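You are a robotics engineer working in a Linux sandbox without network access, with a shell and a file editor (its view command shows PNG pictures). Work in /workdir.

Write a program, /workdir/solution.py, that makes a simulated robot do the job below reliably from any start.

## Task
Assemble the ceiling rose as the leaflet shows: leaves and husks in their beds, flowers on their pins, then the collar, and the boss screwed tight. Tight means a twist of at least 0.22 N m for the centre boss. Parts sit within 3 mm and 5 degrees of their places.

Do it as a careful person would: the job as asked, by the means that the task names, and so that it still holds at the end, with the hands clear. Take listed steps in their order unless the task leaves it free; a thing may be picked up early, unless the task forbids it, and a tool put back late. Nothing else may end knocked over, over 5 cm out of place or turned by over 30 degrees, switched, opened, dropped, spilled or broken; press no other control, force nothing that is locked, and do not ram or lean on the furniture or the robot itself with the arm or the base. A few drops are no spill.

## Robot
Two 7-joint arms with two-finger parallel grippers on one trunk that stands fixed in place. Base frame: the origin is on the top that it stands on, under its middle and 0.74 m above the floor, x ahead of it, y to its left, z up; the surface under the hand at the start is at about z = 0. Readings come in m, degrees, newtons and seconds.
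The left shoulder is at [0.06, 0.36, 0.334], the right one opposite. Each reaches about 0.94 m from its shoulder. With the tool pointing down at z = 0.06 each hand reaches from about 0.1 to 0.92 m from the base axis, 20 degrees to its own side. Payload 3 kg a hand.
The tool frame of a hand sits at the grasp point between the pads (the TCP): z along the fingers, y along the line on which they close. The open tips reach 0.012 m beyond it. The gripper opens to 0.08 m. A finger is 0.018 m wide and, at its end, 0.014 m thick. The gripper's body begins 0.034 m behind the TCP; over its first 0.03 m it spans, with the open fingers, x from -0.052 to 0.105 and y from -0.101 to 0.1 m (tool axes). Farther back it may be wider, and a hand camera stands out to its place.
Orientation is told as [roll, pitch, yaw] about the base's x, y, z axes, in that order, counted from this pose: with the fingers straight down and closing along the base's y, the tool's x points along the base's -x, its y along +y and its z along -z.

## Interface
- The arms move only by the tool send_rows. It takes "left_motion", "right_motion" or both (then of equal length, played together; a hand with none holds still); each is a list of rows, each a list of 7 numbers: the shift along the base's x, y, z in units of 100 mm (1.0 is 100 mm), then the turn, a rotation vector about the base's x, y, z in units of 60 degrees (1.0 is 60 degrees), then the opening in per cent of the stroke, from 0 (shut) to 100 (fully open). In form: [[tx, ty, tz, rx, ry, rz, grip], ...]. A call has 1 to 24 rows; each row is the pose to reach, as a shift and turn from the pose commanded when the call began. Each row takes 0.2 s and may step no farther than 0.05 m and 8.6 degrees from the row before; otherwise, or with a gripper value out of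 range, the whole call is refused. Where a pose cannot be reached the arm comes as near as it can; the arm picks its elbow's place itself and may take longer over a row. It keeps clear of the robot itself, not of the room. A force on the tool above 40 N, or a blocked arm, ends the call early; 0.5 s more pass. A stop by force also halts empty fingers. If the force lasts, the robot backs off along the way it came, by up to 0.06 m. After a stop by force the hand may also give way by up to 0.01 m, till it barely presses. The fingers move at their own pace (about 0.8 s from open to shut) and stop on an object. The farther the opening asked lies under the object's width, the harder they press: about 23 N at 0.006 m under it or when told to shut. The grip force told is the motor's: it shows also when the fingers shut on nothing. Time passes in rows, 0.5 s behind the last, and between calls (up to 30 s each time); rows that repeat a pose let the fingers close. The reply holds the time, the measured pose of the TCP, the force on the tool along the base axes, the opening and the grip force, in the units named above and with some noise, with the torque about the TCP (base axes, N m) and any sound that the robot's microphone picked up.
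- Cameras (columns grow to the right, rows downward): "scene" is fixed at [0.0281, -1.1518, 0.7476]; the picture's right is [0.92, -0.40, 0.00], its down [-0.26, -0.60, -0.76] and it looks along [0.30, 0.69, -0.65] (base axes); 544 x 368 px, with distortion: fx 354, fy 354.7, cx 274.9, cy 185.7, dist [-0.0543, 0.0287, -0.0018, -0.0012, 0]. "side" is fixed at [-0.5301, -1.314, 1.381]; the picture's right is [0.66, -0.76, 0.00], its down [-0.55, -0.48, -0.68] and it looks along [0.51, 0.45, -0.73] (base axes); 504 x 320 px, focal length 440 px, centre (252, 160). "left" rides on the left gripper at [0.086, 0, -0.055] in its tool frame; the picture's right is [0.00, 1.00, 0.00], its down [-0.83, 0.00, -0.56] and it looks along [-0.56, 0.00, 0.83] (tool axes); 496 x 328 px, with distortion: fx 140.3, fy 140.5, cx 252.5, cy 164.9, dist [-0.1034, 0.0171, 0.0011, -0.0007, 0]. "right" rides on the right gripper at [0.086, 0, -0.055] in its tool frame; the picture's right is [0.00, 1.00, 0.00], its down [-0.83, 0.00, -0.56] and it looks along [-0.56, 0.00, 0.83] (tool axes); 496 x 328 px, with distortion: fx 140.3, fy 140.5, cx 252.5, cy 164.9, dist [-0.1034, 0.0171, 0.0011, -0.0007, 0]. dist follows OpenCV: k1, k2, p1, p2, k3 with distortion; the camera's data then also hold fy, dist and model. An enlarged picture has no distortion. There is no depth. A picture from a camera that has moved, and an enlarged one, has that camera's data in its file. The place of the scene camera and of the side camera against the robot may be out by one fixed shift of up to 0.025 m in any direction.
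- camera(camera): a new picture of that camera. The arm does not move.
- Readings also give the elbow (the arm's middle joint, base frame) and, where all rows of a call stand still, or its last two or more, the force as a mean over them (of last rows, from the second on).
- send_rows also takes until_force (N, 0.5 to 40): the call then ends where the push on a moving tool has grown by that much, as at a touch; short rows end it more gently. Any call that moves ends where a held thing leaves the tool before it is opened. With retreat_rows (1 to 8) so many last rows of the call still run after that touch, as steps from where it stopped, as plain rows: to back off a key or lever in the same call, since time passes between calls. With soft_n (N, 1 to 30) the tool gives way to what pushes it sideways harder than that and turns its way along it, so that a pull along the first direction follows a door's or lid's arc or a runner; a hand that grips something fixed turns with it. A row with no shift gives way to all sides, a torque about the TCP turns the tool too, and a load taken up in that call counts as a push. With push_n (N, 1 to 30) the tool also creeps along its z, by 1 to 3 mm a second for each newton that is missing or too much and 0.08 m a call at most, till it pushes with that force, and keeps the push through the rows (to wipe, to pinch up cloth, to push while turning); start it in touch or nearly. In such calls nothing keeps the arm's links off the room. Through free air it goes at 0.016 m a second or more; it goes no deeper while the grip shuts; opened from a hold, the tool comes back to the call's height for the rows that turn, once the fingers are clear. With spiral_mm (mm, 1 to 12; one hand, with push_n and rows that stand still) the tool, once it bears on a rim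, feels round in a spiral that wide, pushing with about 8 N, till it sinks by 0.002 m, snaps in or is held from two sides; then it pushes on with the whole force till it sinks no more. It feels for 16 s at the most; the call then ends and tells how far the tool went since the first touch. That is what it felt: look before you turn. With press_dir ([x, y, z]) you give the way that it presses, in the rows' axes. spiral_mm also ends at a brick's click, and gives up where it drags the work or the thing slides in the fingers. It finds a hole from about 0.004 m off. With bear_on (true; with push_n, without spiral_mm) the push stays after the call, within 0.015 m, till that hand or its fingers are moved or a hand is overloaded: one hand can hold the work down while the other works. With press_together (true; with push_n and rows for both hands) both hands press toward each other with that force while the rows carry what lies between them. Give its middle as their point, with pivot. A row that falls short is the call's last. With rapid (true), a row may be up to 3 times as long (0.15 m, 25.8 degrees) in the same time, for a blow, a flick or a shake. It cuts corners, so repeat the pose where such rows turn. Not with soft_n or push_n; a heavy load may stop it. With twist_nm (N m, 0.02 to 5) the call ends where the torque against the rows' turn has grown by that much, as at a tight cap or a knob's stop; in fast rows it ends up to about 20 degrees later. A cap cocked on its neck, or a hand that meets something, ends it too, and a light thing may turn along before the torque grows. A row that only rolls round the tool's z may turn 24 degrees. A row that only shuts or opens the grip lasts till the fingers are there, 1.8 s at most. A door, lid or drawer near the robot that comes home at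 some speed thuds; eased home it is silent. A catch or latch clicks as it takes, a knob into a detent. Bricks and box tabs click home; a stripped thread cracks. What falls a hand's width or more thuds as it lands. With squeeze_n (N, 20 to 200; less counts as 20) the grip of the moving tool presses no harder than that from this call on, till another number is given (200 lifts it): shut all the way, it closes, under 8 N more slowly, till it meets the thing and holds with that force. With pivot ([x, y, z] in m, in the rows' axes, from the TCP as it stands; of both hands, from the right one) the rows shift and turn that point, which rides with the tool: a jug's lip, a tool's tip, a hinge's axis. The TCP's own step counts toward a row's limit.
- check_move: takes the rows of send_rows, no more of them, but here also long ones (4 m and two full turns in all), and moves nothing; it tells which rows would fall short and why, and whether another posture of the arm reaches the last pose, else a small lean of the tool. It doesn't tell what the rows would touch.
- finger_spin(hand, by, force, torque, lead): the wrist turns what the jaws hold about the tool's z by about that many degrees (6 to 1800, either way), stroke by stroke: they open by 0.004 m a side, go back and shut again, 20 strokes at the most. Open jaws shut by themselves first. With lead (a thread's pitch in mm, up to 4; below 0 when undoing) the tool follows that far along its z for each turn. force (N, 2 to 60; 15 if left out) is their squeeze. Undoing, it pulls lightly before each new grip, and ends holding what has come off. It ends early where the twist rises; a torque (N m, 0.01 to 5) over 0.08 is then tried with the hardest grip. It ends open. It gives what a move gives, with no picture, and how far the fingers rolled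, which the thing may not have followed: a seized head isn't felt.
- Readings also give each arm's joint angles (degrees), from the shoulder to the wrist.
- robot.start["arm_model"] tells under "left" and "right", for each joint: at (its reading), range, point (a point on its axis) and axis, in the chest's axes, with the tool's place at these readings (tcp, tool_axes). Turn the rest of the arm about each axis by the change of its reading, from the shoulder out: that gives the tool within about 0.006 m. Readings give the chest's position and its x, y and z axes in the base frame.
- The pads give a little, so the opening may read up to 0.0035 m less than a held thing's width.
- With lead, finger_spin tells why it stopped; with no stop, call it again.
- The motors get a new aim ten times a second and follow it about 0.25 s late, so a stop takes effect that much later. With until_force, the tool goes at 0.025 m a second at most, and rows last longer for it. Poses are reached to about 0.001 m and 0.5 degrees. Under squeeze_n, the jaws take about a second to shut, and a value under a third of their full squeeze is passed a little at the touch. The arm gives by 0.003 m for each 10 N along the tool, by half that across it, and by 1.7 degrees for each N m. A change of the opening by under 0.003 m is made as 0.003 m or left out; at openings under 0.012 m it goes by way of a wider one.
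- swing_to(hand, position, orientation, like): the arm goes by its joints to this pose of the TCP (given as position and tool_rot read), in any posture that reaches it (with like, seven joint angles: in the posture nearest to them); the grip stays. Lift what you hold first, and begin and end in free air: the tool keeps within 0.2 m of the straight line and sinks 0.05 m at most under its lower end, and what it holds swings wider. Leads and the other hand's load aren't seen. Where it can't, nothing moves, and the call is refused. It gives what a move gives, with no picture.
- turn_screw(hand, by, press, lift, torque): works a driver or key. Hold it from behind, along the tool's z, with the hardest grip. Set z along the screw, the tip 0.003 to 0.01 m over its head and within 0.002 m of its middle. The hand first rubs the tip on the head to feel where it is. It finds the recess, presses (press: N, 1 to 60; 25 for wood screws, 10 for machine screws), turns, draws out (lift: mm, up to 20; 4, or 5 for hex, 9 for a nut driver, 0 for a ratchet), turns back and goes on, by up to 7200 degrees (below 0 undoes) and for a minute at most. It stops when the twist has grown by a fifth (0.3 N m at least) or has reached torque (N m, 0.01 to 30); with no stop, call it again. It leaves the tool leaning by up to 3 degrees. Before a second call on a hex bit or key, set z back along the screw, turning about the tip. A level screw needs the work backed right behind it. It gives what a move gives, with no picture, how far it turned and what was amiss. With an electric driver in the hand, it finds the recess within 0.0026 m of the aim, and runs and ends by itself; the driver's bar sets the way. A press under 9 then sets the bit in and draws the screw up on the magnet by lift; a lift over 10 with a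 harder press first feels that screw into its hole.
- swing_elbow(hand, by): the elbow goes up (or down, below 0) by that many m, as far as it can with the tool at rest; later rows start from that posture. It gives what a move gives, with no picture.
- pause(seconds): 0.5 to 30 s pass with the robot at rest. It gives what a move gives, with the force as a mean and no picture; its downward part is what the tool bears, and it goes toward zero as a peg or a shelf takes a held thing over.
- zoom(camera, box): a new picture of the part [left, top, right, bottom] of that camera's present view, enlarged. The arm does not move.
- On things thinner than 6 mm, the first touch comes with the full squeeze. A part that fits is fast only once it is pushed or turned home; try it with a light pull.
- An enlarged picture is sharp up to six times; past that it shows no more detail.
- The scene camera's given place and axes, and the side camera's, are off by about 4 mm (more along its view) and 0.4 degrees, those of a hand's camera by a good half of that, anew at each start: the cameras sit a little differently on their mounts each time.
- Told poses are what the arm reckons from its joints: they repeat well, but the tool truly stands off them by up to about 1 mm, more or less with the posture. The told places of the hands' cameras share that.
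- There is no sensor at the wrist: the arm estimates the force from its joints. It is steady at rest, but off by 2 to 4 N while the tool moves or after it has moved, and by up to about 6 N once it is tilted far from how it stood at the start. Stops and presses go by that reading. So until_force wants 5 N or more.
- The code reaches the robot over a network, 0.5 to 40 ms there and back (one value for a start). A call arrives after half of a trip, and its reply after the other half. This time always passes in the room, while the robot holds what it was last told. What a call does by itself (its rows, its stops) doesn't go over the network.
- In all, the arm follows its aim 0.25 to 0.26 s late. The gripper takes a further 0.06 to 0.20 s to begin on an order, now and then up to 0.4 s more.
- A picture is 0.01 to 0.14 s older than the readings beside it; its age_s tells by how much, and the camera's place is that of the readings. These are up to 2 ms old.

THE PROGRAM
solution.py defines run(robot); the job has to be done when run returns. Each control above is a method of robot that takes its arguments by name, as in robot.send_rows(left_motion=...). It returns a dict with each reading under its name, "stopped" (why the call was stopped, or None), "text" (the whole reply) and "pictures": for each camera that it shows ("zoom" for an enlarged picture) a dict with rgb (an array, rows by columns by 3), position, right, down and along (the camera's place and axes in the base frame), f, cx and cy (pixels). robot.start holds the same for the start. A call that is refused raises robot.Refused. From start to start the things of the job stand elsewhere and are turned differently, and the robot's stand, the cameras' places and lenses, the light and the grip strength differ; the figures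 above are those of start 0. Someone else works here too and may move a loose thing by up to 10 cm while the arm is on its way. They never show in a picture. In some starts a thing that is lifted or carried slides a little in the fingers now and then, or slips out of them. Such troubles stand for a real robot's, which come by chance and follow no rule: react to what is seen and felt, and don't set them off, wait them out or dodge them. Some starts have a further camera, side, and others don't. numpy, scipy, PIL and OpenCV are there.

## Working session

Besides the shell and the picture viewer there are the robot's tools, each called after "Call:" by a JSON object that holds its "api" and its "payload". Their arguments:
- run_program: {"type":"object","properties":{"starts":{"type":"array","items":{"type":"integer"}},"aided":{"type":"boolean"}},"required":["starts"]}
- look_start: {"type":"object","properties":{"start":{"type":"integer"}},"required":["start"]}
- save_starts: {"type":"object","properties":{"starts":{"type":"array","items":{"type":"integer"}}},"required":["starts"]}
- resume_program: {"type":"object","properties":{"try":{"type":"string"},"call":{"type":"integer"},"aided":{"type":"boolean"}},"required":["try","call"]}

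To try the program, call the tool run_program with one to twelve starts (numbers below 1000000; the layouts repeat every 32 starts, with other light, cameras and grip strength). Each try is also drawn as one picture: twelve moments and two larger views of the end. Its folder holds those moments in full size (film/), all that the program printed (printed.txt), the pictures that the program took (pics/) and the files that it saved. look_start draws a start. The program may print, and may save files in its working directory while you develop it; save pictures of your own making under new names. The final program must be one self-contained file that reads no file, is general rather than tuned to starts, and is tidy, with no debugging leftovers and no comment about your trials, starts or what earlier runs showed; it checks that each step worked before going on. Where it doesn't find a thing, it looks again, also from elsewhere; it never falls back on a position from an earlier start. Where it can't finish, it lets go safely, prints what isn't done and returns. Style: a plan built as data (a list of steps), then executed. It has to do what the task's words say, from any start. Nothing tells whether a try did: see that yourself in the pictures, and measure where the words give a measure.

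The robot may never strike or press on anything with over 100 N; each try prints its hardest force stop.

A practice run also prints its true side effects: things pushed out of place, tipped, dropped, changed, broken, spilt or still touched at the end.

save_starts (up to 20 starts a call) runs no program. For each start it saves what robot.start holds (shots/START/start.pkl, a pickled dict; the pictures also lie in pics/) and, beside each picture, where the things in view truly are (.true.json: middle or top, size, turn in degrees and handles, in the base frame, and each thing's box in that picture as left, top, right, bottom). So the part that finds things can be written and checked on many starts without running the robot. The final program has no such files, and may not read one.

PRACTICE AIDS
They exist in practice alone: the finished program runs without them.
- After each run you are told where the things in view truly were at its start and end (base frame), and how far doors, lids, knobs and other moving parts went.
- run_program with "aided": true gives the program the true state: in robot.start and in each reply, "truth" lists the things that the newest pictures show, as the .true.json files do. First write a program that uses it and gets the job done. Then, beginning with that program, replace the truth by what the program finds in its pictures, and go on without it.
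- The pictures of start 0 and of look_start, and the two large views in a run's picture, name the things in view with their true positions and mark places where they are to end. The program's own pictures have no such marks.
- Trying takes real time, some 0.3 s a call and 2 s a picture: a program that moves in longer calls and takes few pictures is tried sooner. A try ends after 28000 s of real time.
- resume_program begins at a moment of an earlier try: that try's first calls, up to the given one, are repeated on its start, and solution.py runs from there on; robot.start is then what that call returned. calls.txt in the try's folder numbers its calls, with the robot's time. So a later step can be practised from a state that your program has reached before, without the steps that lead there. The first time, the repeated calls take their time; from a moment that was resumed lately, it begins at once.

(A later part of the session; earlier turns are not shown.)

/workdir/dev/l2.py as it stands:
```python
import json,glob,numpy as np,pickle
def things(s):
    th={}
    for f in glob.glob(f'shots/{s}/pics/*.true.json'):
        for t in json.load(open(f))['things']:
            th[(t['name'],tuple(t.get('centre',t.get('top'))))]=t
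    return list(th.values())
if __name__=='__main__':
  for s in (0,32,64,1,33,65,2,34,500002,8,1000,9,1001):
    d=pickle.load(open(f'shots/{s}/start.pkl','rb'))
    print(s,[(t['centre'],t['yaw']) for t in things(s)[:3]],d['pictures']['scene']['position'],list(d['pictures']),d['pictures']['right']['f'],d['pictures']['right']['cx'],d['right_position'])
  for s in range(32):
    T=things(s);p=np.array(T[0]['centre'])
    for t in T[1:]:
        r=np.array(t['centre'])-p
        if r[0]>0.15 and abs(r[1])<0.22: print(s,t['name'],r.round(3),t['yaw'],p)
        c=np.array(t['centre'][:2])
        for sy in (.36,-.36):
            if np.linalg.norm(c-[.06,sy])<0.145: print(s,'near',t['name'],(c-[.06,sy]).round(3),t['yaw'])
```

View /workdir/view/m3.png

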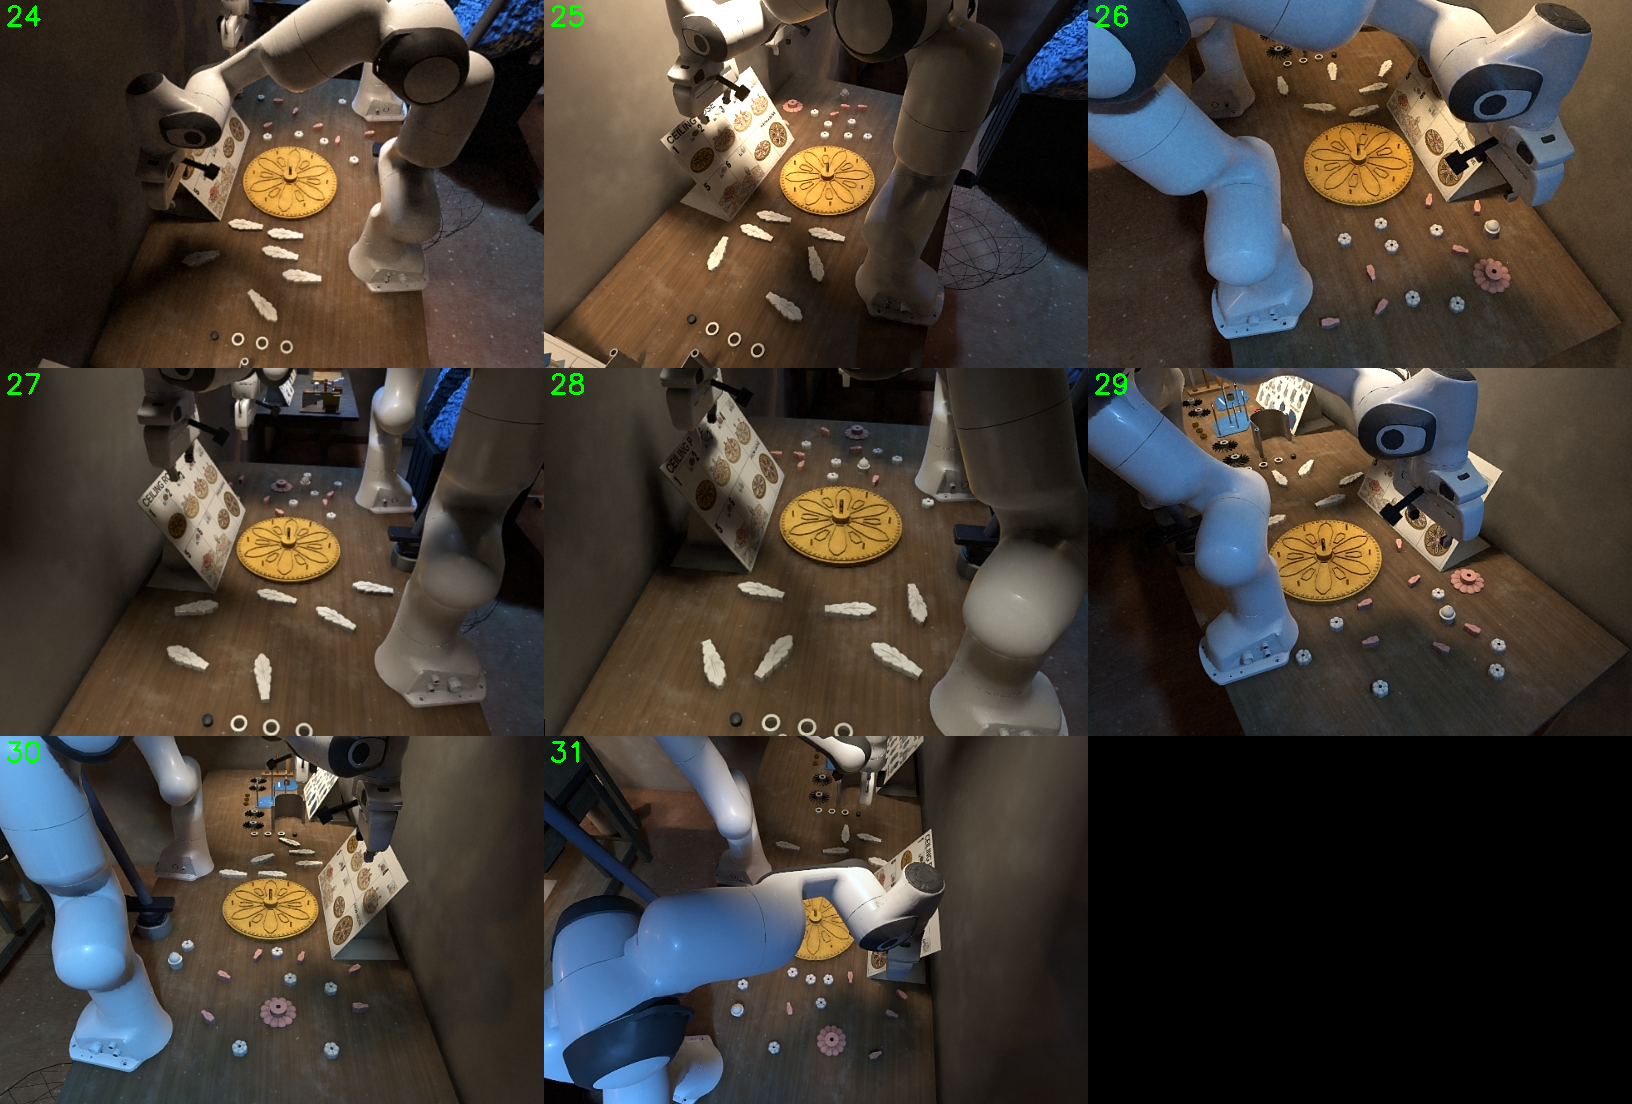

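```bash
cd /workdir && cat > dev/kin.py <<'E'
import numpy as np, cv2, pickle
from scipy.spatial.transform import Rotation as Rot
DOWN=np.diag([-1.,1,-1])
SH={'left':np.array([.06,.36,.334]),'right':np.array([.06,-.36,.334])}
SG={'left':np.array([-1,1,-1,1,-1,1,-1.]),'right':np.ones(7)}
LIM=np.array([[-164,164],[-99,99],[-164,164],[6,174],[-164,164],[-33,179],[-209,119.]])
def rot(ax,a):
    a=np.radians(np.asarray(a,float));c,s=np.cos(a),np.sin(a)
    i,j=(ax+1)%3,(ax+2)%3
    R=np.zeros(a.shape+(3,3));R[...,ax,ax]=1;R[...,i,i]=c;R[...,j,j]=c;R[...,i,j]=-s;R[...,j,i]=s
    return R
def fk(hand,q):
    q=np.asarray(q,float)*SG[hand]
    Rs=[];R=np.eye(3)
    for i in range(7):
        R=R@rot(2 if i%2==0 else 1,q[...,i]);Rs.append(R)
    S=SH[hand]+0*q[...,:3];E=S+Rs[2]@[.0825,0,.316];W=E+Rs[3]@[-.0825,0,.384];P=W+Rs[5]@[-.088,0,0];T=P+Rs[6]@[0,0,.207]
    return Rs,[S,S,E,E,W,W,T]
def ik_all(hand,p,R,q7=np.arange(-208,119,2.)):
    s=SG[hand];R6=R@rot(2,-q7*s[6])
    W=p-R[:,2]*.207+R6[...,0]*.088;v=W-SH[hand];d=np.linalg.norm(v,axis=-1)
    a,b=np.hypot(.316,.0825),np.hypot(.384,.0825)
    with np.errstate(invalid='ignore'):
        q4=180-np.degrees(np.arccos((a*a+b*b-d*d)/(2*a*b))-np.arctan2(.0825,.316)-np.arctan2(.0825,.384))
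        u=rot(1,-q4)@[.0825,0,.316]+[-.0825,0,.384]
        w=np.einsum('nji,nj->ni',R6,v)
        out=[]
        for k in (1,-1):
            q6=np.degrees(np.arctan2(-w[:,0],w[:,2])+k*np.arccos(u[:,2]/np.hypot(w[:,0],w[:,2])))
            w5=np.einsum('nij,nj->ni',rot(1,q6),w)
            q5=np.degrees(np.arctan2(-w5[:,1]/u[:,0],w5[:,0]/u[:,0]))
            R3=R6@rot(1,-q6)@rot(2,-q5)@rot(1,-q4)
            for m in (1,-1):
                q2=m*np.degrees(np.arccos(R3[:,2,2]));q1=np.degrees(np.arctan2(m*R3[:,1,2],m*R3[:,0,2]));q3=np.degrees(np.arctan2(m*R3[:,2,1],-m*R3[:,2,0]))
                out.append(np.stack([q1,q2,q3,q4,q5,(q6+90)%360-90,q7*s[6]],-1)*s)
        Q=np.concatenate(out)
        return Q[((Q>=LIM[:,0])&(Q<=LIM[:,1])).all(1)]
def tool(yaw,pitch=0,roll=0): return rot(2,yaw)@rot(1,pitch)@rot(0,roll)@DOWN
def project(pic,P):
    d=np.asarray(P,float)-pic['position'];z=d@np.array(pic['along'])
    x=d@np.array(pic['right'])/z;y=d@np.array(pic['down'])/z
    if 'dist' in pic:
        k1,k2,p1,p2,k3=pic['dist'];r=x*x+y*y;g=1+k1*r+k2*r*r+k3*r**3
        x,y=x*g+2*p1*x*y+p2*(r+2*x*x),y*g+p1*(r+2*y*y)+2*p2*x*y
    return np.stack([pic['cx']+pic['f']*x,pic['cy']+pic.get('fy',pic['f'])*y],-1)
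class Dev:
    def __init__(s,robot):
        s.r=robot;s.last=robot.start;s.cmd={h:s.meas(h) for h in SH};s.grip={h:100 for h in SH};s.log=[]
        s.lens={h:{k:v for k,v in robot.start['pictures'][h].items() if k!='rgb'} for h in SH}
    def meas(s,h): return np.array(s.last[h+'_position']),Rot.from_euler('xyz',s.last[h+'_tool_rot'],degrees=True).as_matrix()@DOWN
    def q(s,h): return np.array(s.last[h+'_joint angles'])
    def rows(s,h,p,R,step=0.04,dwell=2):
        p0,R0=s.cmd[h];d=np.array(p)-p0;rv=Rot.from_matrix(R@R0.T).as_rotvec(degrees=True)
        n=int(max(np.ceil(np.linalg.norm(d)/step),np.ceil(np.linalg.norm(rv)/8.4),1))
        rows=[[float(v) for v in list(d*10*k/n)+list(rv/60*k/n)+[s.grip[h]]] for k in range(1,n+1)]
        return rows+rows[-1:]*min(dwell,24-n)
    def go(s,h,p,R,grip=None,step=0.04,dwell=2,**kw):
        if grip is not None: s.grip[h]=grip
        s.last=s.r.send_rows(**{h+'_motion':s.rows(h,p,R,step,dwell)},**kw);s.cmd[h]=(np.array(p,float),R)
        err=np.linalg.norm(s.meas(h)[0]-p)
        if s.last['stopped'] or err>0.003:
            print('!!',h,np.round(p,3),s.last['stopped'],round(err,4),s.extra());s.cmd[h]=s.meas(h)
        s.log.append(('go',h,p,R,{k:v for k,v in s.last.items() if k!='pictures'}))
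    def extra(s): return [l for l in s.last['text'].split('\n') if not l.startswith(('left','right','chest','time'))]
    def check(s,h,p,R): return s.r.check_move(**{h+'_motion':s.rows(h,p,R,dwell=0)})
    def swing(s,h,q):
        Rs,Ps=fk(h,q)
        s.last=s.r.swing_to(hand=h,position=Ps[6].tolist(),orientation=Rot.from_matrix(Rs[6]@DOWN).as_euler('xyz',degrees=True).tolist(),like=[float(v) for v in q])
        s.cmd[h]=(Ps[6],Rs[6])
        s.log.append(('swing',h,q,None,{k:v for k,v in s.last.items() if k!='pictures'}))
    def zoom(s,h,P,z=6,tag=''):
        p,R=s.meas(h);c,n=.8269,.5623
        pic=dict(s.lens[h],position=p+R@[.0855,0,-.055],right=R[:,1],down=R@[-c,0,-n],along=R@[-n,0,c])
        u,v=project(pic,P);w,hh=248/z,162/z
        u=np.clip(u,w,496-w);v=np.clip(v,hh,328-hh)
        rep=s.r.zoom(camera=h,box=[float(u-w),float(v-hh),float(u+w),float(v+hh)])
        s.log.append(('zoom',h,tag,rep['pictures']['zoom'],{k:v for k,v in rep.items() if k!='pictures'},s.meas(h),s.last[h+'_finger_gap']))
    def cam(s,h,tag=''):
        rep=s.r.camera(camera=h)
        s.log.append(('zoom',h,tag,rep['pictures'][h],{k:v for k,v in rep.items() if k!='pictures'},s.meas(h) if h in SH else None,None))
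    def save(s): pickle.dump(s.log,open('log.pkl','wb'))
E
python3 - <<'E'
import sys;sys.path.insert(0,'/workdir/dev')
from kin import *
import os;os.chdir('/workdir')
for s in (0,1,26):
  d=pickle.load(open(f'shots/{s}/start.pkl','rb'))
  for h in SH:
    q=d['arm_model'][h]['at'];Rs,Ps=fk(h,q);print(h,Ps[6].round(4),d[h+'_position'],Ps[2].round(4),d[h+'_elbow'],q)
    print(ik_all(h,Ps[6],Rs[6],np.array([q[6]])).round(2))
pic=d['pictures']['scene']
def back(pic,u,v,z):
    K=np.array([[pic['f'],0,pic['cx']],[0,pic['fy'],pic['cy']],[0,0,1]])
    x,y=cv2.undistortPoints(np.array([[[u,v]]],float),K,pic['dist'])[0,0]
    r=pic['along']+x*pic['right']+y*pic['down'];return pic['position']+r*(z-pic['position'][2])/r[2]
print(back(pic,404,275,.01),back(pic,404,228,.02))
from l2 import things
for t in things(26): print(t['name'],t['centre'],t['yaw'])
E
```

```text
left [ 0.6143 -0.0307  0.2871] [0.6143, -0.0309, 0.2869] [0.2346 0.2462 0.5854] [0.235, 0.2461, 0.585] [31.17, 25.06, 4.83, 90.59, -2.31, 64.46, 36.56]
[[31.17 25.06  4.83 90.59 -2.31 64.46 36.56]]
right [ 0.472  -0.4927  0.3415] [0.4719, -0.4928, 0.3413] [ 0.0298 -0.3492  0.659 ] [0.0299, -0.3489, 0.6589] [-18.39, -20.27, 0.5, 138.74, 0.21, 61.52, -17.97]
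[[-18.39 -20.27   0.5  138.74   0.21  61.52 -17.97]]
left [ 0.5782 -0.0582  0.2807] [0.5782, -0.0581, 0.2807] [0.22   0.2405 0.5924] [0.22, 0.2401, 0.5922] [34.78, 23.1, 4.79, 94.56, -2.02, 62.49, 39.97]
[[34.78 23.1   4.79 94.56 -2.02 62.49 39.97]]
right [ 0.0687 -0.7793  0.3429] [0.0686, -0.7793, 0.343] [ 0.0562 -0.314   0.6573] [0.056, -0.3142, 0.6571] [-87.45, -22.74, -1.25, 140.71, -0.57, 62.13, -88.31]
[[-87.45 -22.74  -1.25 140.71  -0.57  62.13 -88.31]]
left [0.5578 0.0463 0.3378] [0.5579, 0.0463, 0.3377] [0.1617 0.2983 0.6382] [0.162, 0.2978, 0.6379] [28.6, 6.74, 3.77, 109.15, -0.5, 64.14, 32.56]
[[ 28.6    6.74   3.77 109.15  -0.5   64.14  32.56]]
right [ 0.4763 -0.4329  0.3188] [0.4764, -0.4328, 0.3186] [ 0.0259 -0.3508  0.6587] [0.0259, -0.3511, 0.6589] [-11.55, -20.82, 1.52, 142.73, 0.7, 58.03, -10.39]
[[-11.55 -20.82   1.52 142.73   0.7   58.03 -10.39]]
[ 0.53063968 -0.50426684  0.01      ] [ 0.59410781 -0.39856198  0.02      ]
rose backplate [0.355, -0.065, 0.041] -90.0
long plaster leaf [0.416, 0.375, 0.01] 75.0
small plaster husk [0.482, -0.259, 0.011] -125.0
plaster flower [0.336, -0.348, 0.008] 93.0
long plaster leaf [0.317, 0.201, 0.01] -27.0
small plaster husk [0.142, -0.474, 0.011] 168.0
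plaster flower [0.336, -0.281, 0.008] -118.0
long plaster leaf [0.228, 0.357, 0.01] -91.0
small plaster husk [0.264, -0.398, 0.011] 87.0
plaster flower [0.415, -0.532, 0.008] 174.0
long plaster leaf [0.446, 0.135, 0.01] -175.0
small plaster husk [0.59, -0.322, 0.011] -120.0
plaster flower [0.329, -0.485, 0.008] 22.0
long plaster leaf [0.519, 0.234, 0.01] 2.0
small plaster husk [0.255, -0.481, 0.011] 33.0
plaster flower [0.459, -0.348, 0.008] 22.0
```

```bash
cd /workdir && cat > dev/exp1.py <<'E'
def run(robot):
    d=Dev(robot)
    def at(h,cam,yaw,pitch=0):
        R=tool(yaw,pitch);p=np.array(cam)-R@[.0855,0,-.055]
        d.go(h,p,R)
    try:
        C=np.array([.355,-.065,.015])
        d.go('left',[.45,.35,.3],tool(0))
        h='right'
        for yaw in (0,60,120,170):
            at(h,C+[0,0,.3],yaw); d.zoom(h,C,2,'plate')
        at(h,C+[0,0,.3],90)
        for k in range(3):
            a=np.radians(-90+60*(k-1));u=np.array([np.cos(a),np.sin(a),0]);a2=a+np.pi/6;u2=np.array([np.cos(a2),np.sin(a2),0])
            yaw=90+60*(k-1)
            at(h,C+u*.085+[0,0,.17],yaw); d.zoom(h,C+u*.085,2.1,'lbed'); d.zoom(h,C+u*.12,4,'lbed');d.zoom(h,C+u*.05,4,'lbed');d.zoom(h,C+u2*.075,5,'hbed');d.zoom(h,C+u2*.125,6,'pin')
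            if k==1:
                at(h,C+u*.24+[0,0,.11],yaw); d.zoom(h,C+u*.1,5,'lbed_o');d.zoom(h,C+u2*.125,6,'pin_o');d.zoom(h,C+u2*.075,6,'hbed_o');d.zoom(h,C+[0,0,.04],6,'hub_o')
                at(h,C+u*.16+[0,0,.11],yaw); d.zoom(h,C+u*.13,6,'lbed_o');d.zoom(h,C+u2*.125,6,'pin_o');d.zoom(h,C+u2*.075,5,'hbed_o');d.zoom(h,C+[0,0,.04],4,'hub_o')
        at(h,[.4,-.3,.25],0)
        for name,P,py,z in (('husk',[.482,-.259,.011],-125,6),('flower',[.415,-.532,.008],0,6),('collar',[.531,-.504,.01],0,3),('boss',[.594,-.399,.02],0,4.5)):
            P=np.array(P)
            at(h,P+[0,0,.16],0);d.zoom(h,P,z,name+'_top')
            for yaw in ((-35,55) if name=='husk' else (-45,45)):
                u=rot(2,yaw)[:,0]
                at(h,P-u*.06+[0,0,.135],yaw);d.zoom(h,P,z,name+'_o1')
                at(h,P-u*.2+[0,0,.115],yaw);d.zoom(h,P,6 if name!='collar' else 5,name+'_o2')
        at(h,[.4,-.4,.3],0)
        h='left'
        P=np.array([.416,.375,.01]);name='leaf'
        at(h,P+[0,0,.17],-15);d.zoom(h,P,4,name+'_top')
        for yaw in (-105,-15,75):
            u=rot(2,yaw)[:,0]
            at(h,P-u*.06+[0,0,.135],yaw);d.zoom(h,P,3,name+'_o1')
            at(h,P-u*.19+[0,0,.085],yaw);d.zoom(h,P,5.5,name+'_o2')
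        at(h,[.35,.35,.35],0)
        d.go('right',[.35,-.25,.25],tool(0))
        at(h,[.35,.05,.36],-90,-30)
        for yaw,g in ((0,100),(90,100),(90,20),(170,20),(80,20),(-90,20)):
            d.go('right',[.35,-.25,.30],tool(yaw),grip=g);robot.pause(seconds=1)
            if yaw!=80: d.zoom(h,[.35,-.25,.39],2.2,'hand');d.zoom(h,[.35,-.25,.33],6,'hand')
        d.go('right',[.35,-.45,.30],tool(0),grip=100)
        at(h,[.35,.2,.36],-140,-25);d.cam(h,'pole')
        at(h,[.35,-.1,.36],-170,-25);d.cam(h,'pole')
    finally:
        d.save()
E
cat dev/kin.py dev/exp1.py > solution.py
```

```text
(no output)
```

Call:
{"api": "run_program", "payload": {"starts": [26]}}

```text
start 26: the program ran to its end; ended at 139 s after 124 calls; force stops 0; side effects: none; picture: runs/005_start26/film.png
truly, at the start (base frame, m): rose backplate middle [0.355, -0.065, 0.041], turned -90.0 degrees; long plaster leaf middle [0.416, 0.375, 0.01], turned 75.0 degrees; small plaster husk middle [0.482, -0.259, 0.011], turned -125.0 degrees; plaster flower middle [0.336, -0.348, 0.008], turned 93.0 degrees; long plaster leaf middle [0.317, 0.201, 0.01], turned -27.0 degrees; small plaster husk middle [0.142, -0.474, 0.011], turned 168.0 degrees; plaster flower middle [0.336, -0.281, 0.008], turned -118.0 degrees; long plaster leaf middle [0.228, 0.357, 0.01], turned -91.0 degrees; small plaster husk middle [0.264, -0.398, 0.011], turned 87.0 degrees; plaster flower middle [0.415, -0.532, 0.008], turned 174.0 degrees; long plaster leaf middle [0.446, 0.135, 0.01], turned -175.0 degrees; small plaster husk middle [0.59, -0.322, 0.011], turned -120.0 degrees; plaster flower middle [0.329, -0.485, 0.008], turned 22.0 degrees; long plaster leaf middle [0.519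, 0.234, 0.01], turned 2.0 degrees; small plaster husk middle [0.255, -0.481, 0.011], turned 33.0 degrees; plaster flower middle [0.459, -0.348, 0.008], turned 22.0 degrees
truly, at the end (base frame, m): rose backplate middle [0.355, -0.065, 0.041], turned -90.0 degrees; long plaster leaf middle [0.416, 0.375, 0.01], turned 75.0 degrees; small plaster husk middle [0.482, -0.259, 0.011], turned -125.0 degrees; plaster flower middle [0.336, -0.348, 0.008], turned 93.0 degrees; long plaster leaf middle [0.317, 0.201, 0.01], turned -27.0 degrees; small plaster husk middle [0.142, -0.474, 0.011], turned 168.0 degrees; plaster flower middle [0.336, -0.281, 0.008], turned -118.0 degrees; long plaster leaf middle [0.228, 0.357, 0.01], turned -91.0 degrees; small plaster husk middle [0.264, -0.398, 0.011], turned 87.0 degrees; plaster flower middle [0.415, -0.532, 0.008], turned 174.0 degrees; long plaster leaf middle [0.446, 0.135, 0.01], turned -175.0 degrees; small plaster husk middle [0.59, -0.322, 0.011], turned -120.0 degrees; plaster flower middle [0.329, -0.485, 0.008], turned 22.0 degrees; long plaster leaf middle [0.519, 0.234, 0.01], turned 2.0 degrees; small plaster husk middle [0.255, -0.481, 0.011], turned 33.0 degrees; plaster flower middle [0.459, -0.348, 0.008], turned 22.0 degrees
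```

```bash
cd /workdir; cat runs/005_start26/printed.txt | cut -c1-300; ls runs/005_start26; cat > dev/lg.py <<'E'
import sys;sys.path.insert(0,'/workdir/dev')
from kin import *
def load(run): return pickle.load(open(f'/workdir/runs/{run}/log.pkl','rb'))
def mont(ims,cols,out,labels=None,scale=1):
    ims=[cv2.resize(np.ascontiguousarray(i[:,:,::-1]),None,fx=scale,fy=scale,interpolation=cv2.INTER_CUBIC if scale>1 else cv2.INTER_AREA) for i in ims]
    if labels:
        for i,l in zip(ims,labels): cv2.putText(i,str(l),(3,14),0,0.45,(0,255,0),1)
    H=max(i.shape[0] for i in ims);W=max(i.shape[1] for i in ims)
    ims=[np.pad(i,((0,H-i.shape[0]),(0,W-i.shape[1]),(0,0))) for i in ims]
    while len(ims)%cols: ims.append(np.zeros_like(ims[0]))
    cv2.imwrite('/workdir/view/'+out+'.png',np.vstack([np.hstack(ims[i:i+cols]) for i in range(0,len(ims),cols)]))
E
python3 - <<'E'
import sys;sys.path.insert(0,'/workdir/dev')
from lg import *
L=load('005_start26');Z=[e for e in L if e[0]=='zoom']
print([(i,e[2]) for i,e in enumerate(Z)])
def m(idx,cols,out,sc=1): mont([Z[i][3]['rgb'] for i in idx],cols,out,[f'{i} {Z[i][2]}' for i in idx],sc)
m([0,9,10,11,12,13,15,16,17,18,19,21],3,'a')
m([27,28,29,30,31,32,33,34,37,38,39,42,43,44,47],3,'b')
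m(range(48,54),3,'c');m(range(54,len(Z)),3,'d')
E
```

```text
calls.txt
film
film.png
log.pkl
pics
printed.txt
solution.py
[(0, 'plate'), (1, 'plate'), (2, 'plate'), (3, 'plate'), (4, 'lbed'), (5, 'lbed'), (6, 'lbed'), (7, 'hbed'), (8, 'pin'), (9, 'lbed'), (10, 'lbed'), (11, 'lbed'), (12, 'hbed'), (13, 'pin'), (14, 'lbed_o'), (15, 'pin_o'), (16, 'hbed_o'), (17, 'hub_o'), (18, 'lbed_o'), (19, 'pin_o'), (20, 'hbed_o'), (21, 'hub_o'), (22, 'lbed'), (23, 'lbed'), (24, 'lbed'), (25, 'hbed'), (26, 'pin'), (27, 'husk_top'), (28, 'husk_o1'), (29, 'husk_o2'), (30, 'husk_o1'), (31, 'husk_o2'), (32, 'flower_top'), (33, 'flower_o1'), (34, 'flower_o2'), (35, 'flower_o1'), (36, 'flower_o2'), (37, 'collar_top'), (38, 'collar_o1'), (39, 'collar_o2'), (40, 'collar_o1'), (41, 'collar_o2'), (42, 'boss_top'), (43, 'boss_o1'), (44, 'boss_o2'), (45, 'boss_o1'), (46, 'boss_o2'), (47, 'leaf_top'), (48, 'leaf_o1'), (49, 'leaf_o2'), (50, 'leaf_o1'), (51, 'leaf_o2'), (52, 'leaf_o1'), (53, 'leaf_o2'), (54, 'hand'), (55, 'hand'), (56, 'hand'), (57, 'hand'), (58, 'hand'), (59, 'hand'), (60, 'hand'), (61, 'hand'), (62, 'hand'), (63, 'hand'), (64, 'pole'), (65, 'pole')]
```

View /workdir/view/a.png

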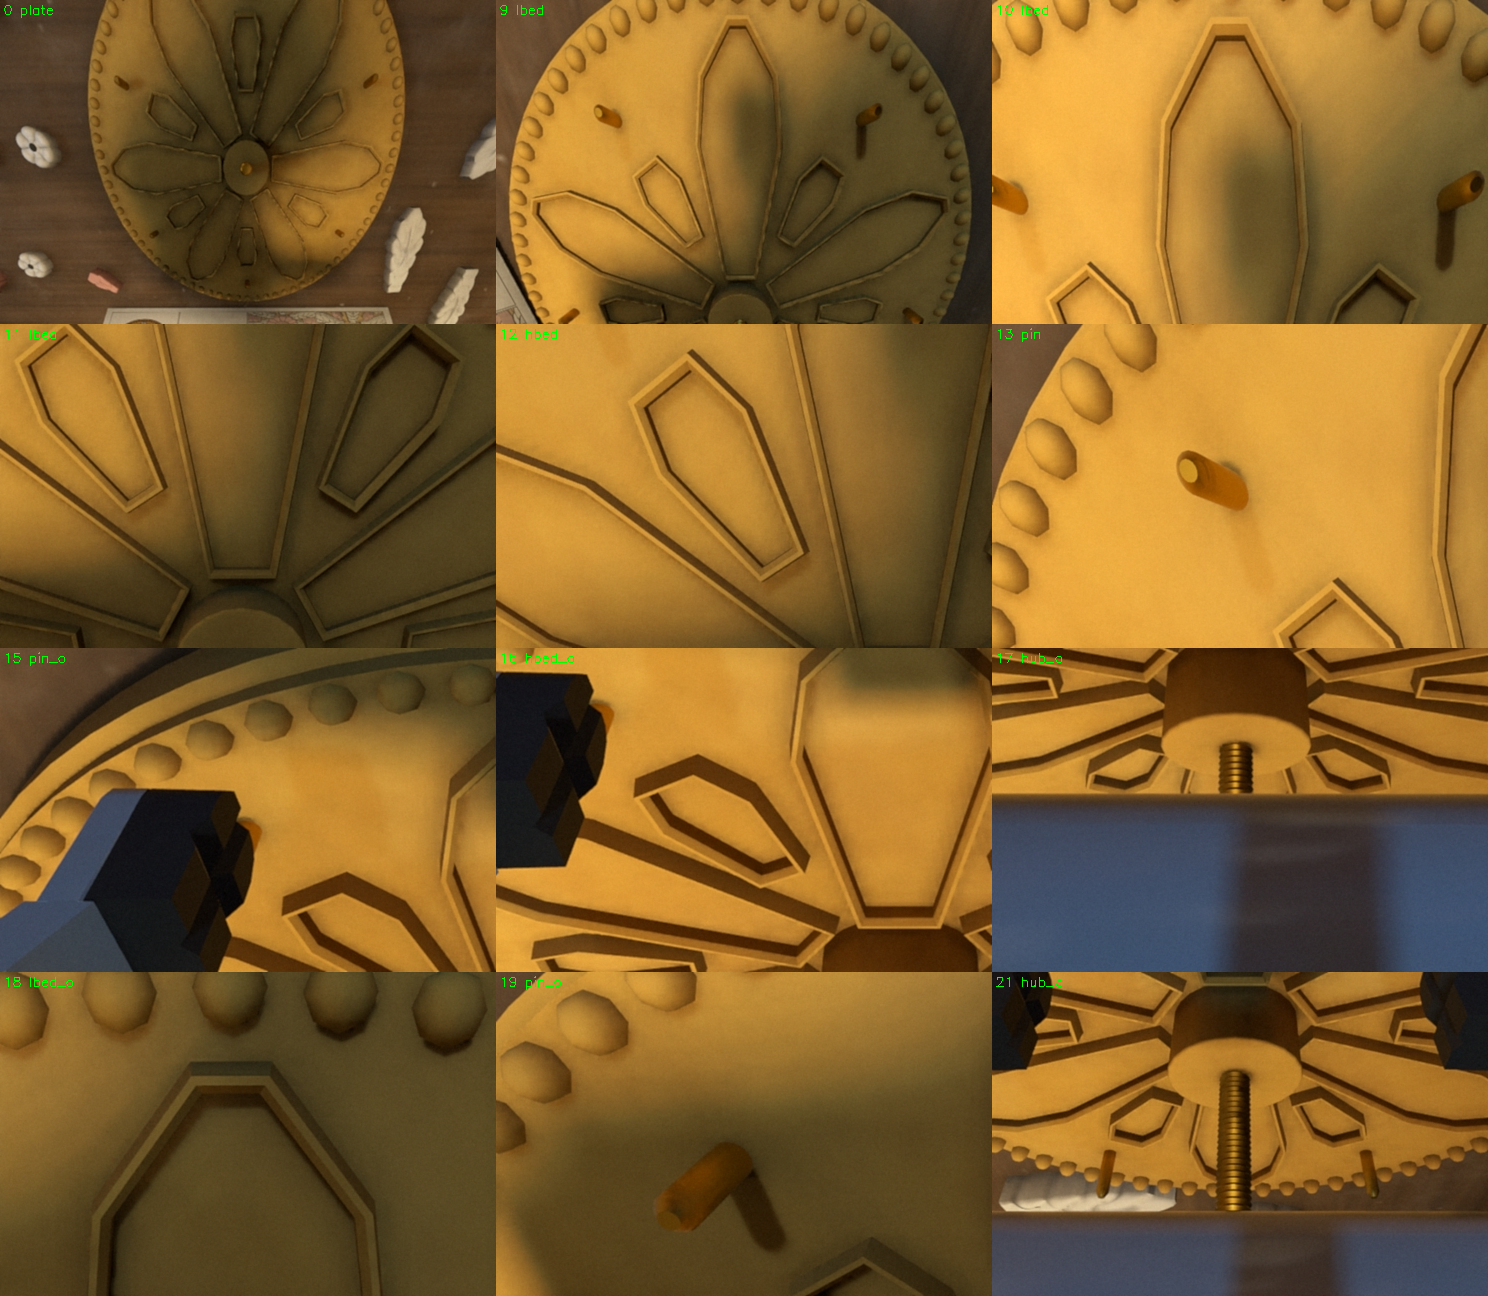

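View /workdir/view/b.png

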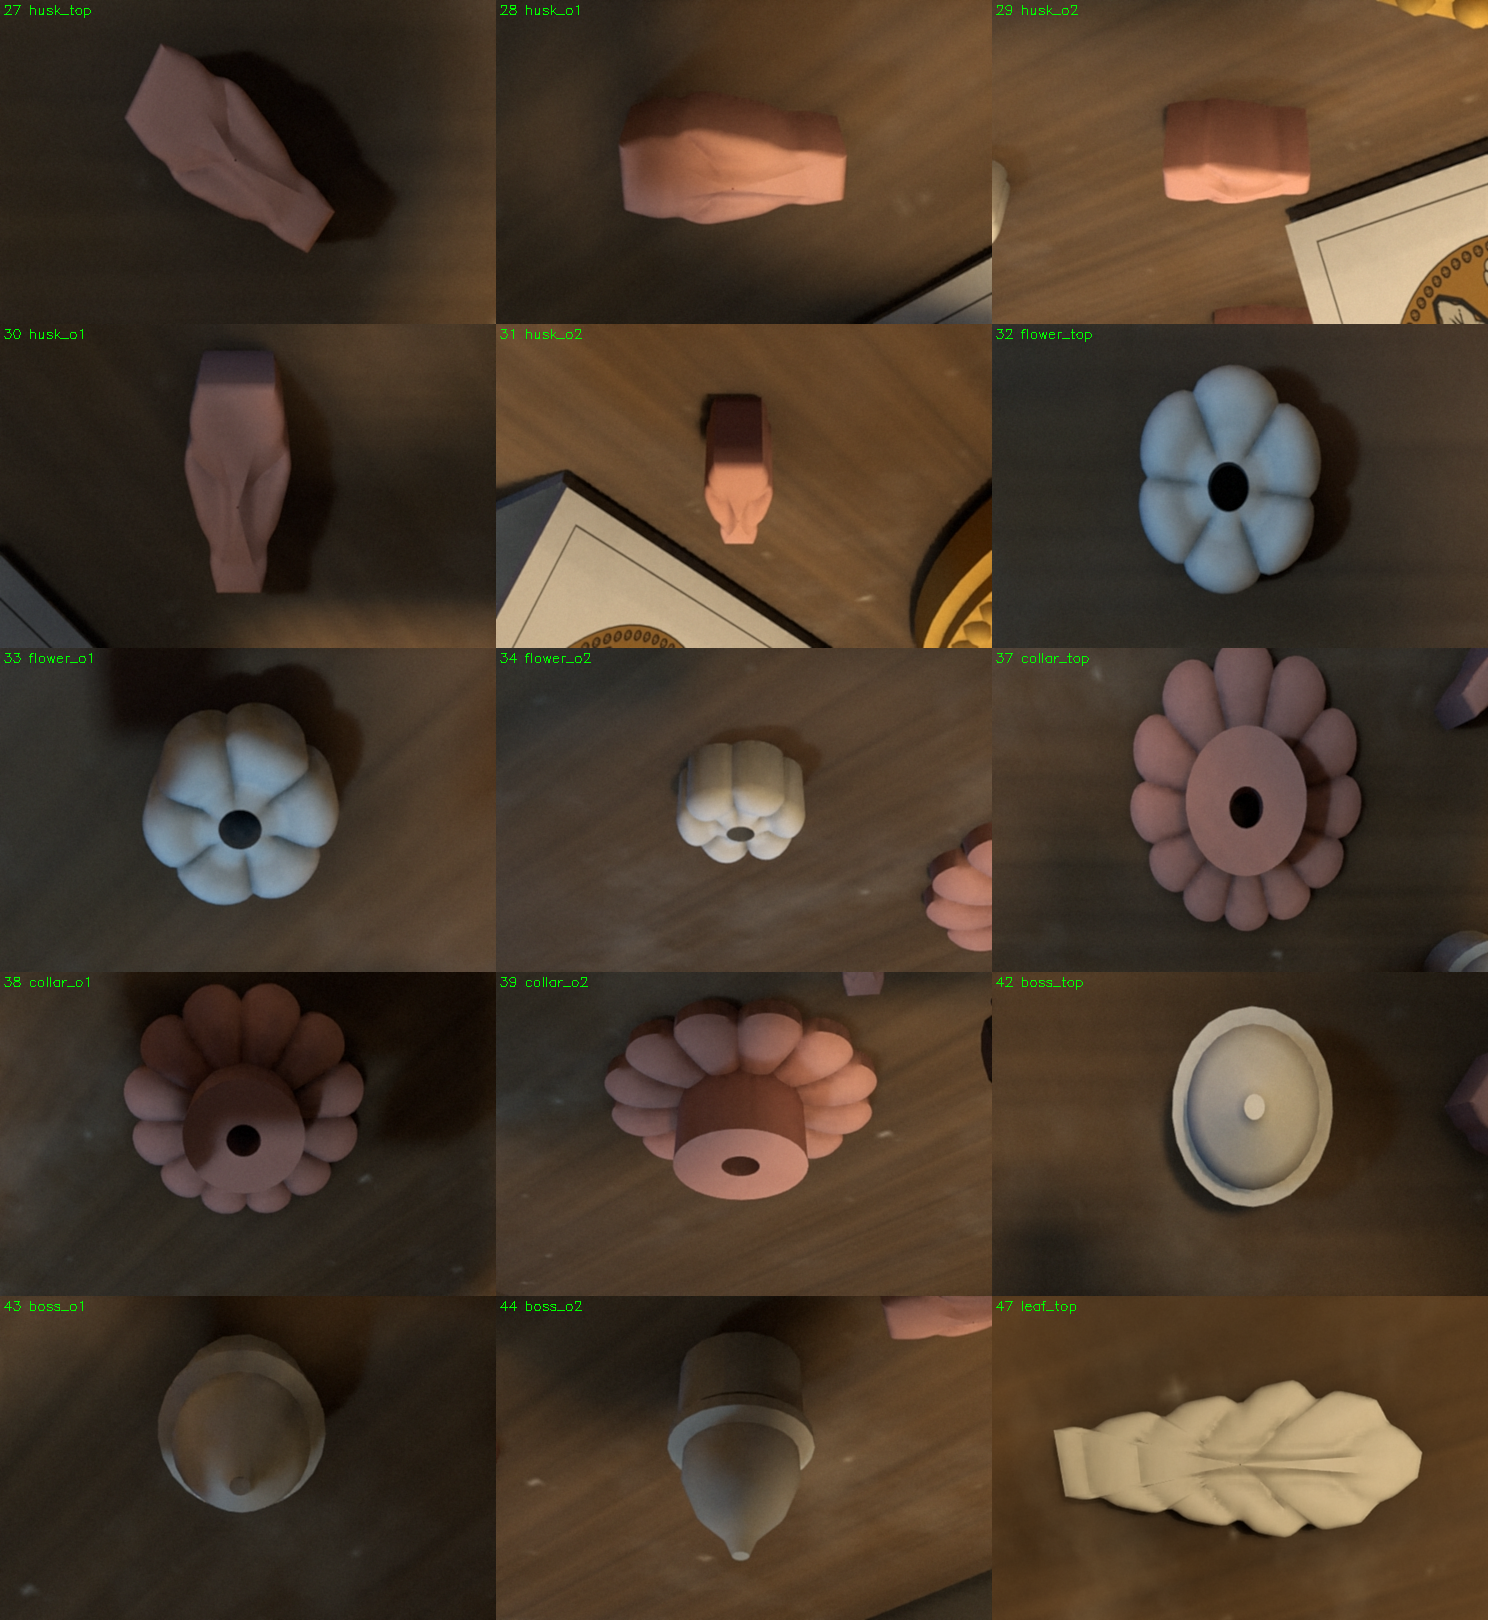

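View /workdir/view/c.png

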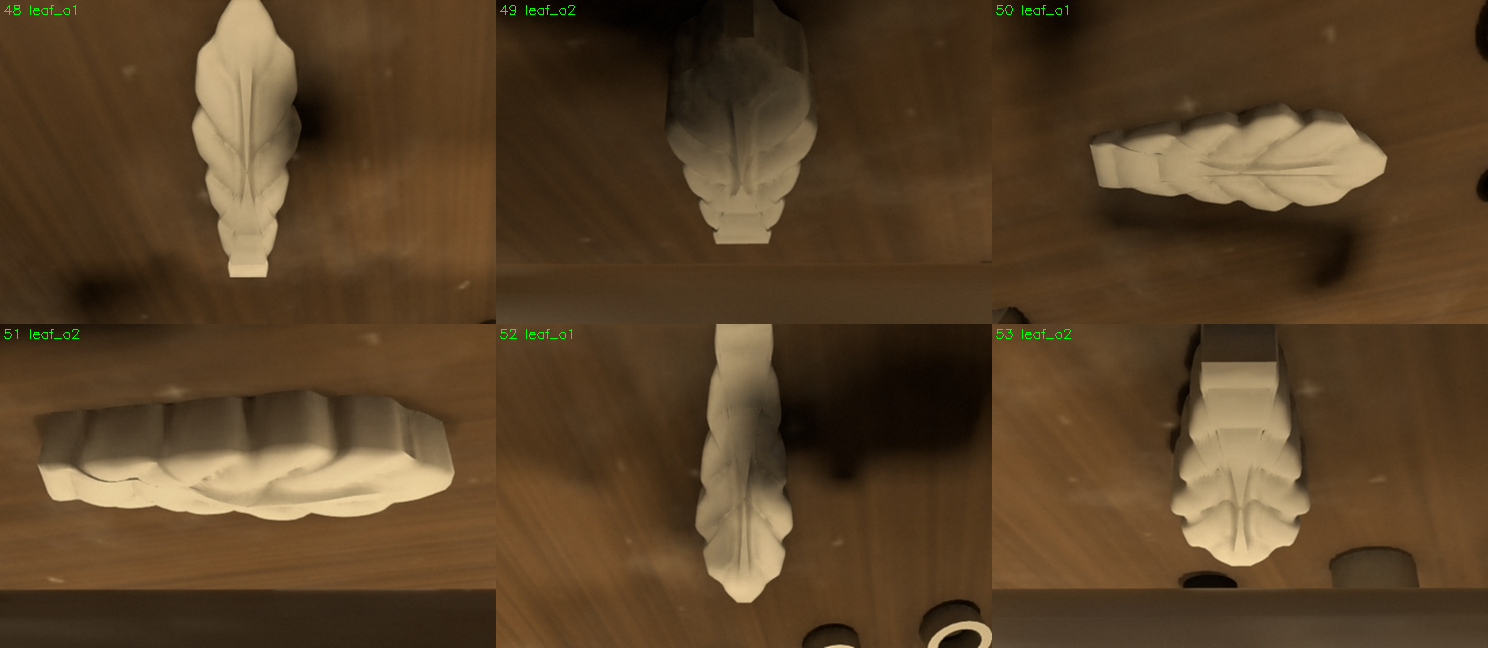

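View /workdir/view/d.png

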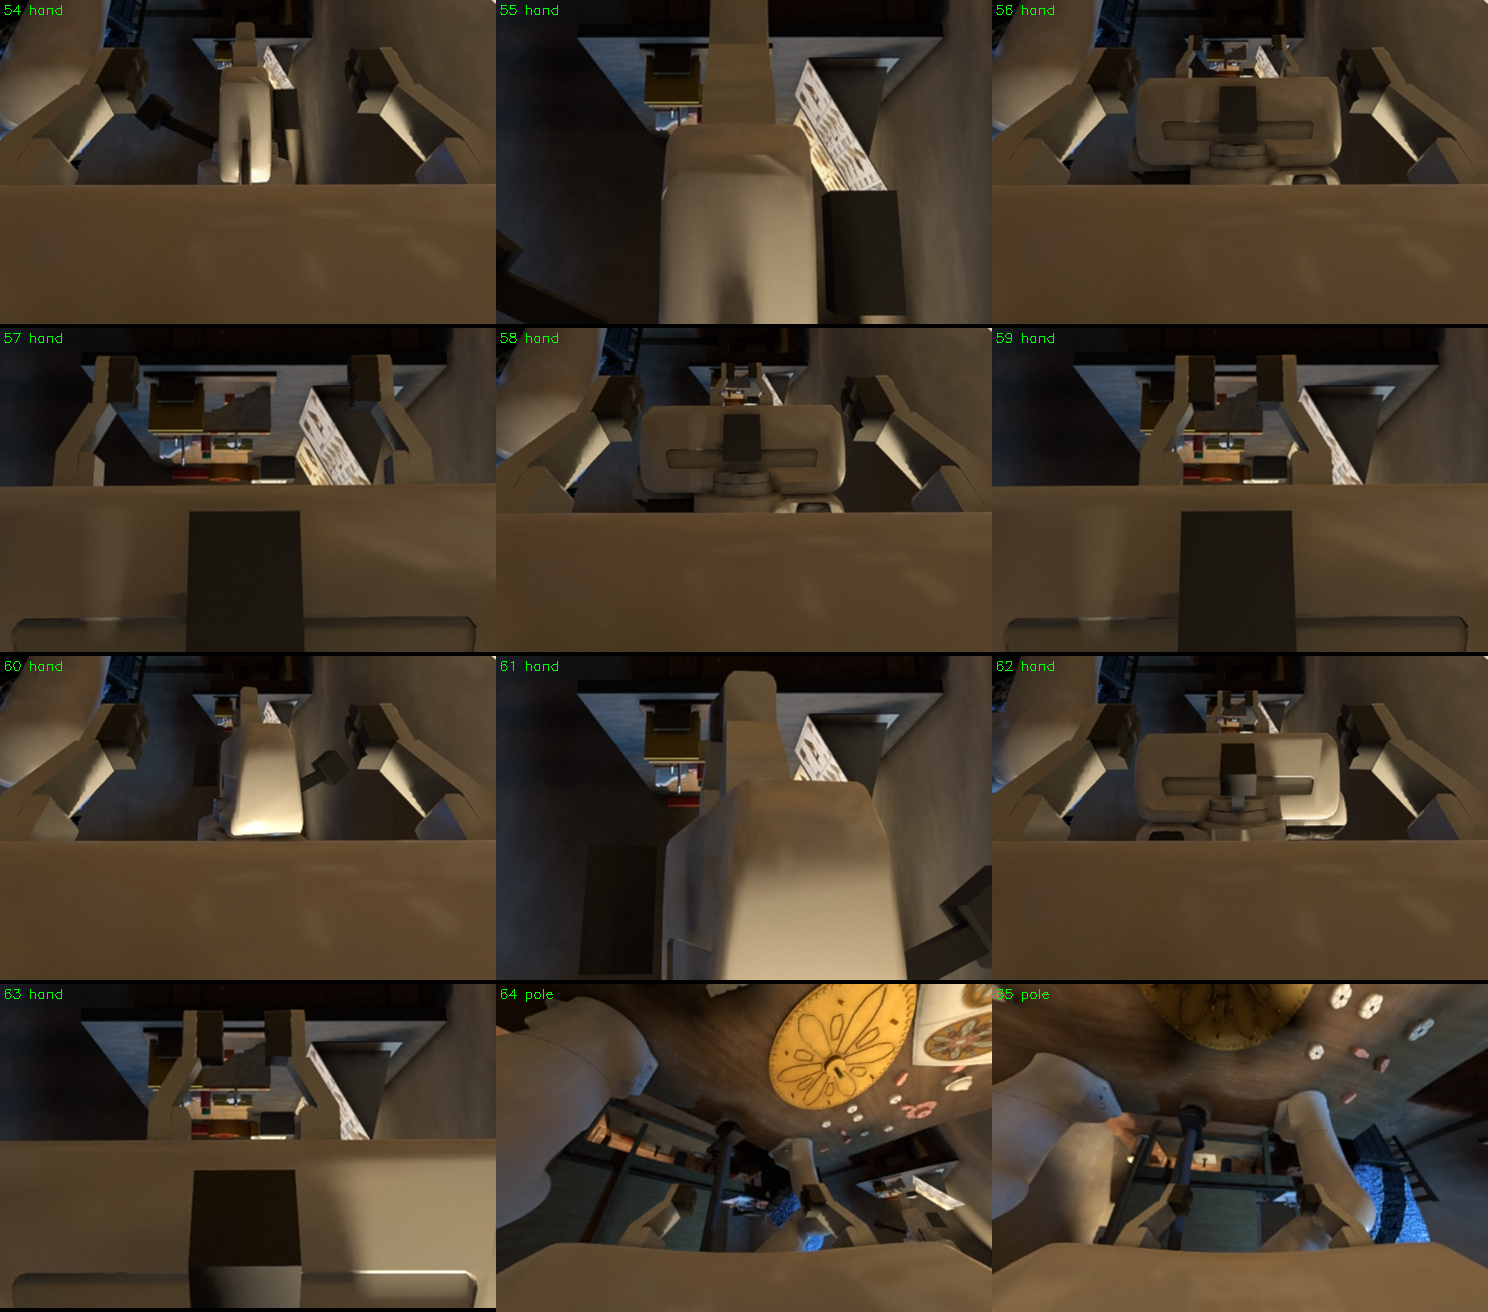

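```bash
cd /workdir && cat >> dev/lg.py <<'E'
def ray(pic,u,v):
    return np.array(pic['along'])+(u-pic['cx'])/pic['f']*np.array(pic['right'])+(v-pic['cy'])/pic['f']*np.array(pic['down'])
def back(pic,u,v,z):
    r=ray(pic,u,v);return pic['position']+r*(z-pic['position'][2])/r[2]
def tri(obs):
    A=np.zeros((3,3));b=np.zeros(3)
    for pic,u,v in obs:
        r=ray(pic,u,v);r=r/np.linalg.norm(r);M=np.eye(3)-np.outer(r,r);A+=M;b+=M@pic['position']
    return np.linalg.solve(A,b)
def mounted(pic,m):
    A=np.stack([pic['right'],pic['down'],pic['along']],1);B=A@Rot.from_rotvec(m[3:]*1e-3).as_matrix()
    return dict(pic,position=pic['position']+A@m[:3]*1e-3,right=B[:,0],down=B[:,1],along=B[:,2])
E
python3 - <<'E'
import sys;sys.path.insert(0,'/workdir/dev')
from lg import *
np.set_printoptions(suppress=True,precision=1)
L=load('005_start26');Z=[e[3] for e in L if e[0]=='zoom']
C=np.array([.355,-.065,0]);Rl=rot(2,-90);Rh=rot(2,-60)
print('tip',(tri([(Z[10],221,17),(Z[18],188,1077-972)])-C)@Rl*1e3)
print('corner',(tri([(Z[10],170,120),(Z[18],93,1212-972)])-C)@Rl*1e3)
print('inner',(tri([(Z[11],211,253),(Z[16],860-496,928-648)])-C)@Rl*1e3)
for i,u,v in [(10,221,17),(10,254,17),(10,170,120),(10,308,120),(10,166,244),(10,316,244),(11,211,253),(11,277,253)]: print((back(Z[i],u,v,.02)-C)@Rl*1e3)
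for u,v in [(192,33),(133,78),(164,147),(249,87),(265,257),(306,232)]: print((back(Z[12],u,v,.02)-C)@Rh*1e3)
print('pin',(tri([(Z[13],195,146),(Z[15],252,832-648)])-C)@Rh*1e3,(back(Z[13],240,168,.016)-C)@Rh*1e3)
print('hub',(tri([(Z[21],243,1074-972),(Z[17],244,745-648)])-C)@Rl*1e3)
E
```

```text
tip [140.    6.1  26.2]
corner [123.3  19.7  25.3]
inner [28.2 11.4 28.1]
[142.1   6.   20. ]
[142.1  -2.1  20. ]
[124.6  20.3  20. ]
[124.5 -16.8  20. ]
[98.5 24.2 20. ]
[ 98.5 -21.2  20. ]
[25.3 11.8 20. ]
[ 25.3 -10.1  20. ]
[103.9  -6.   20. ]
[104.3  11.1  20. ]
[90.6 14.5 20. ]
[ 89.8 -10.6  20. ]
[58.3  9.1 20. ]
[58.  -3.8 20. ]
pin [127.6   1.5  25.8] [127.    2.6  16. ]
hub [ 5.7  1.2 44.4]
```

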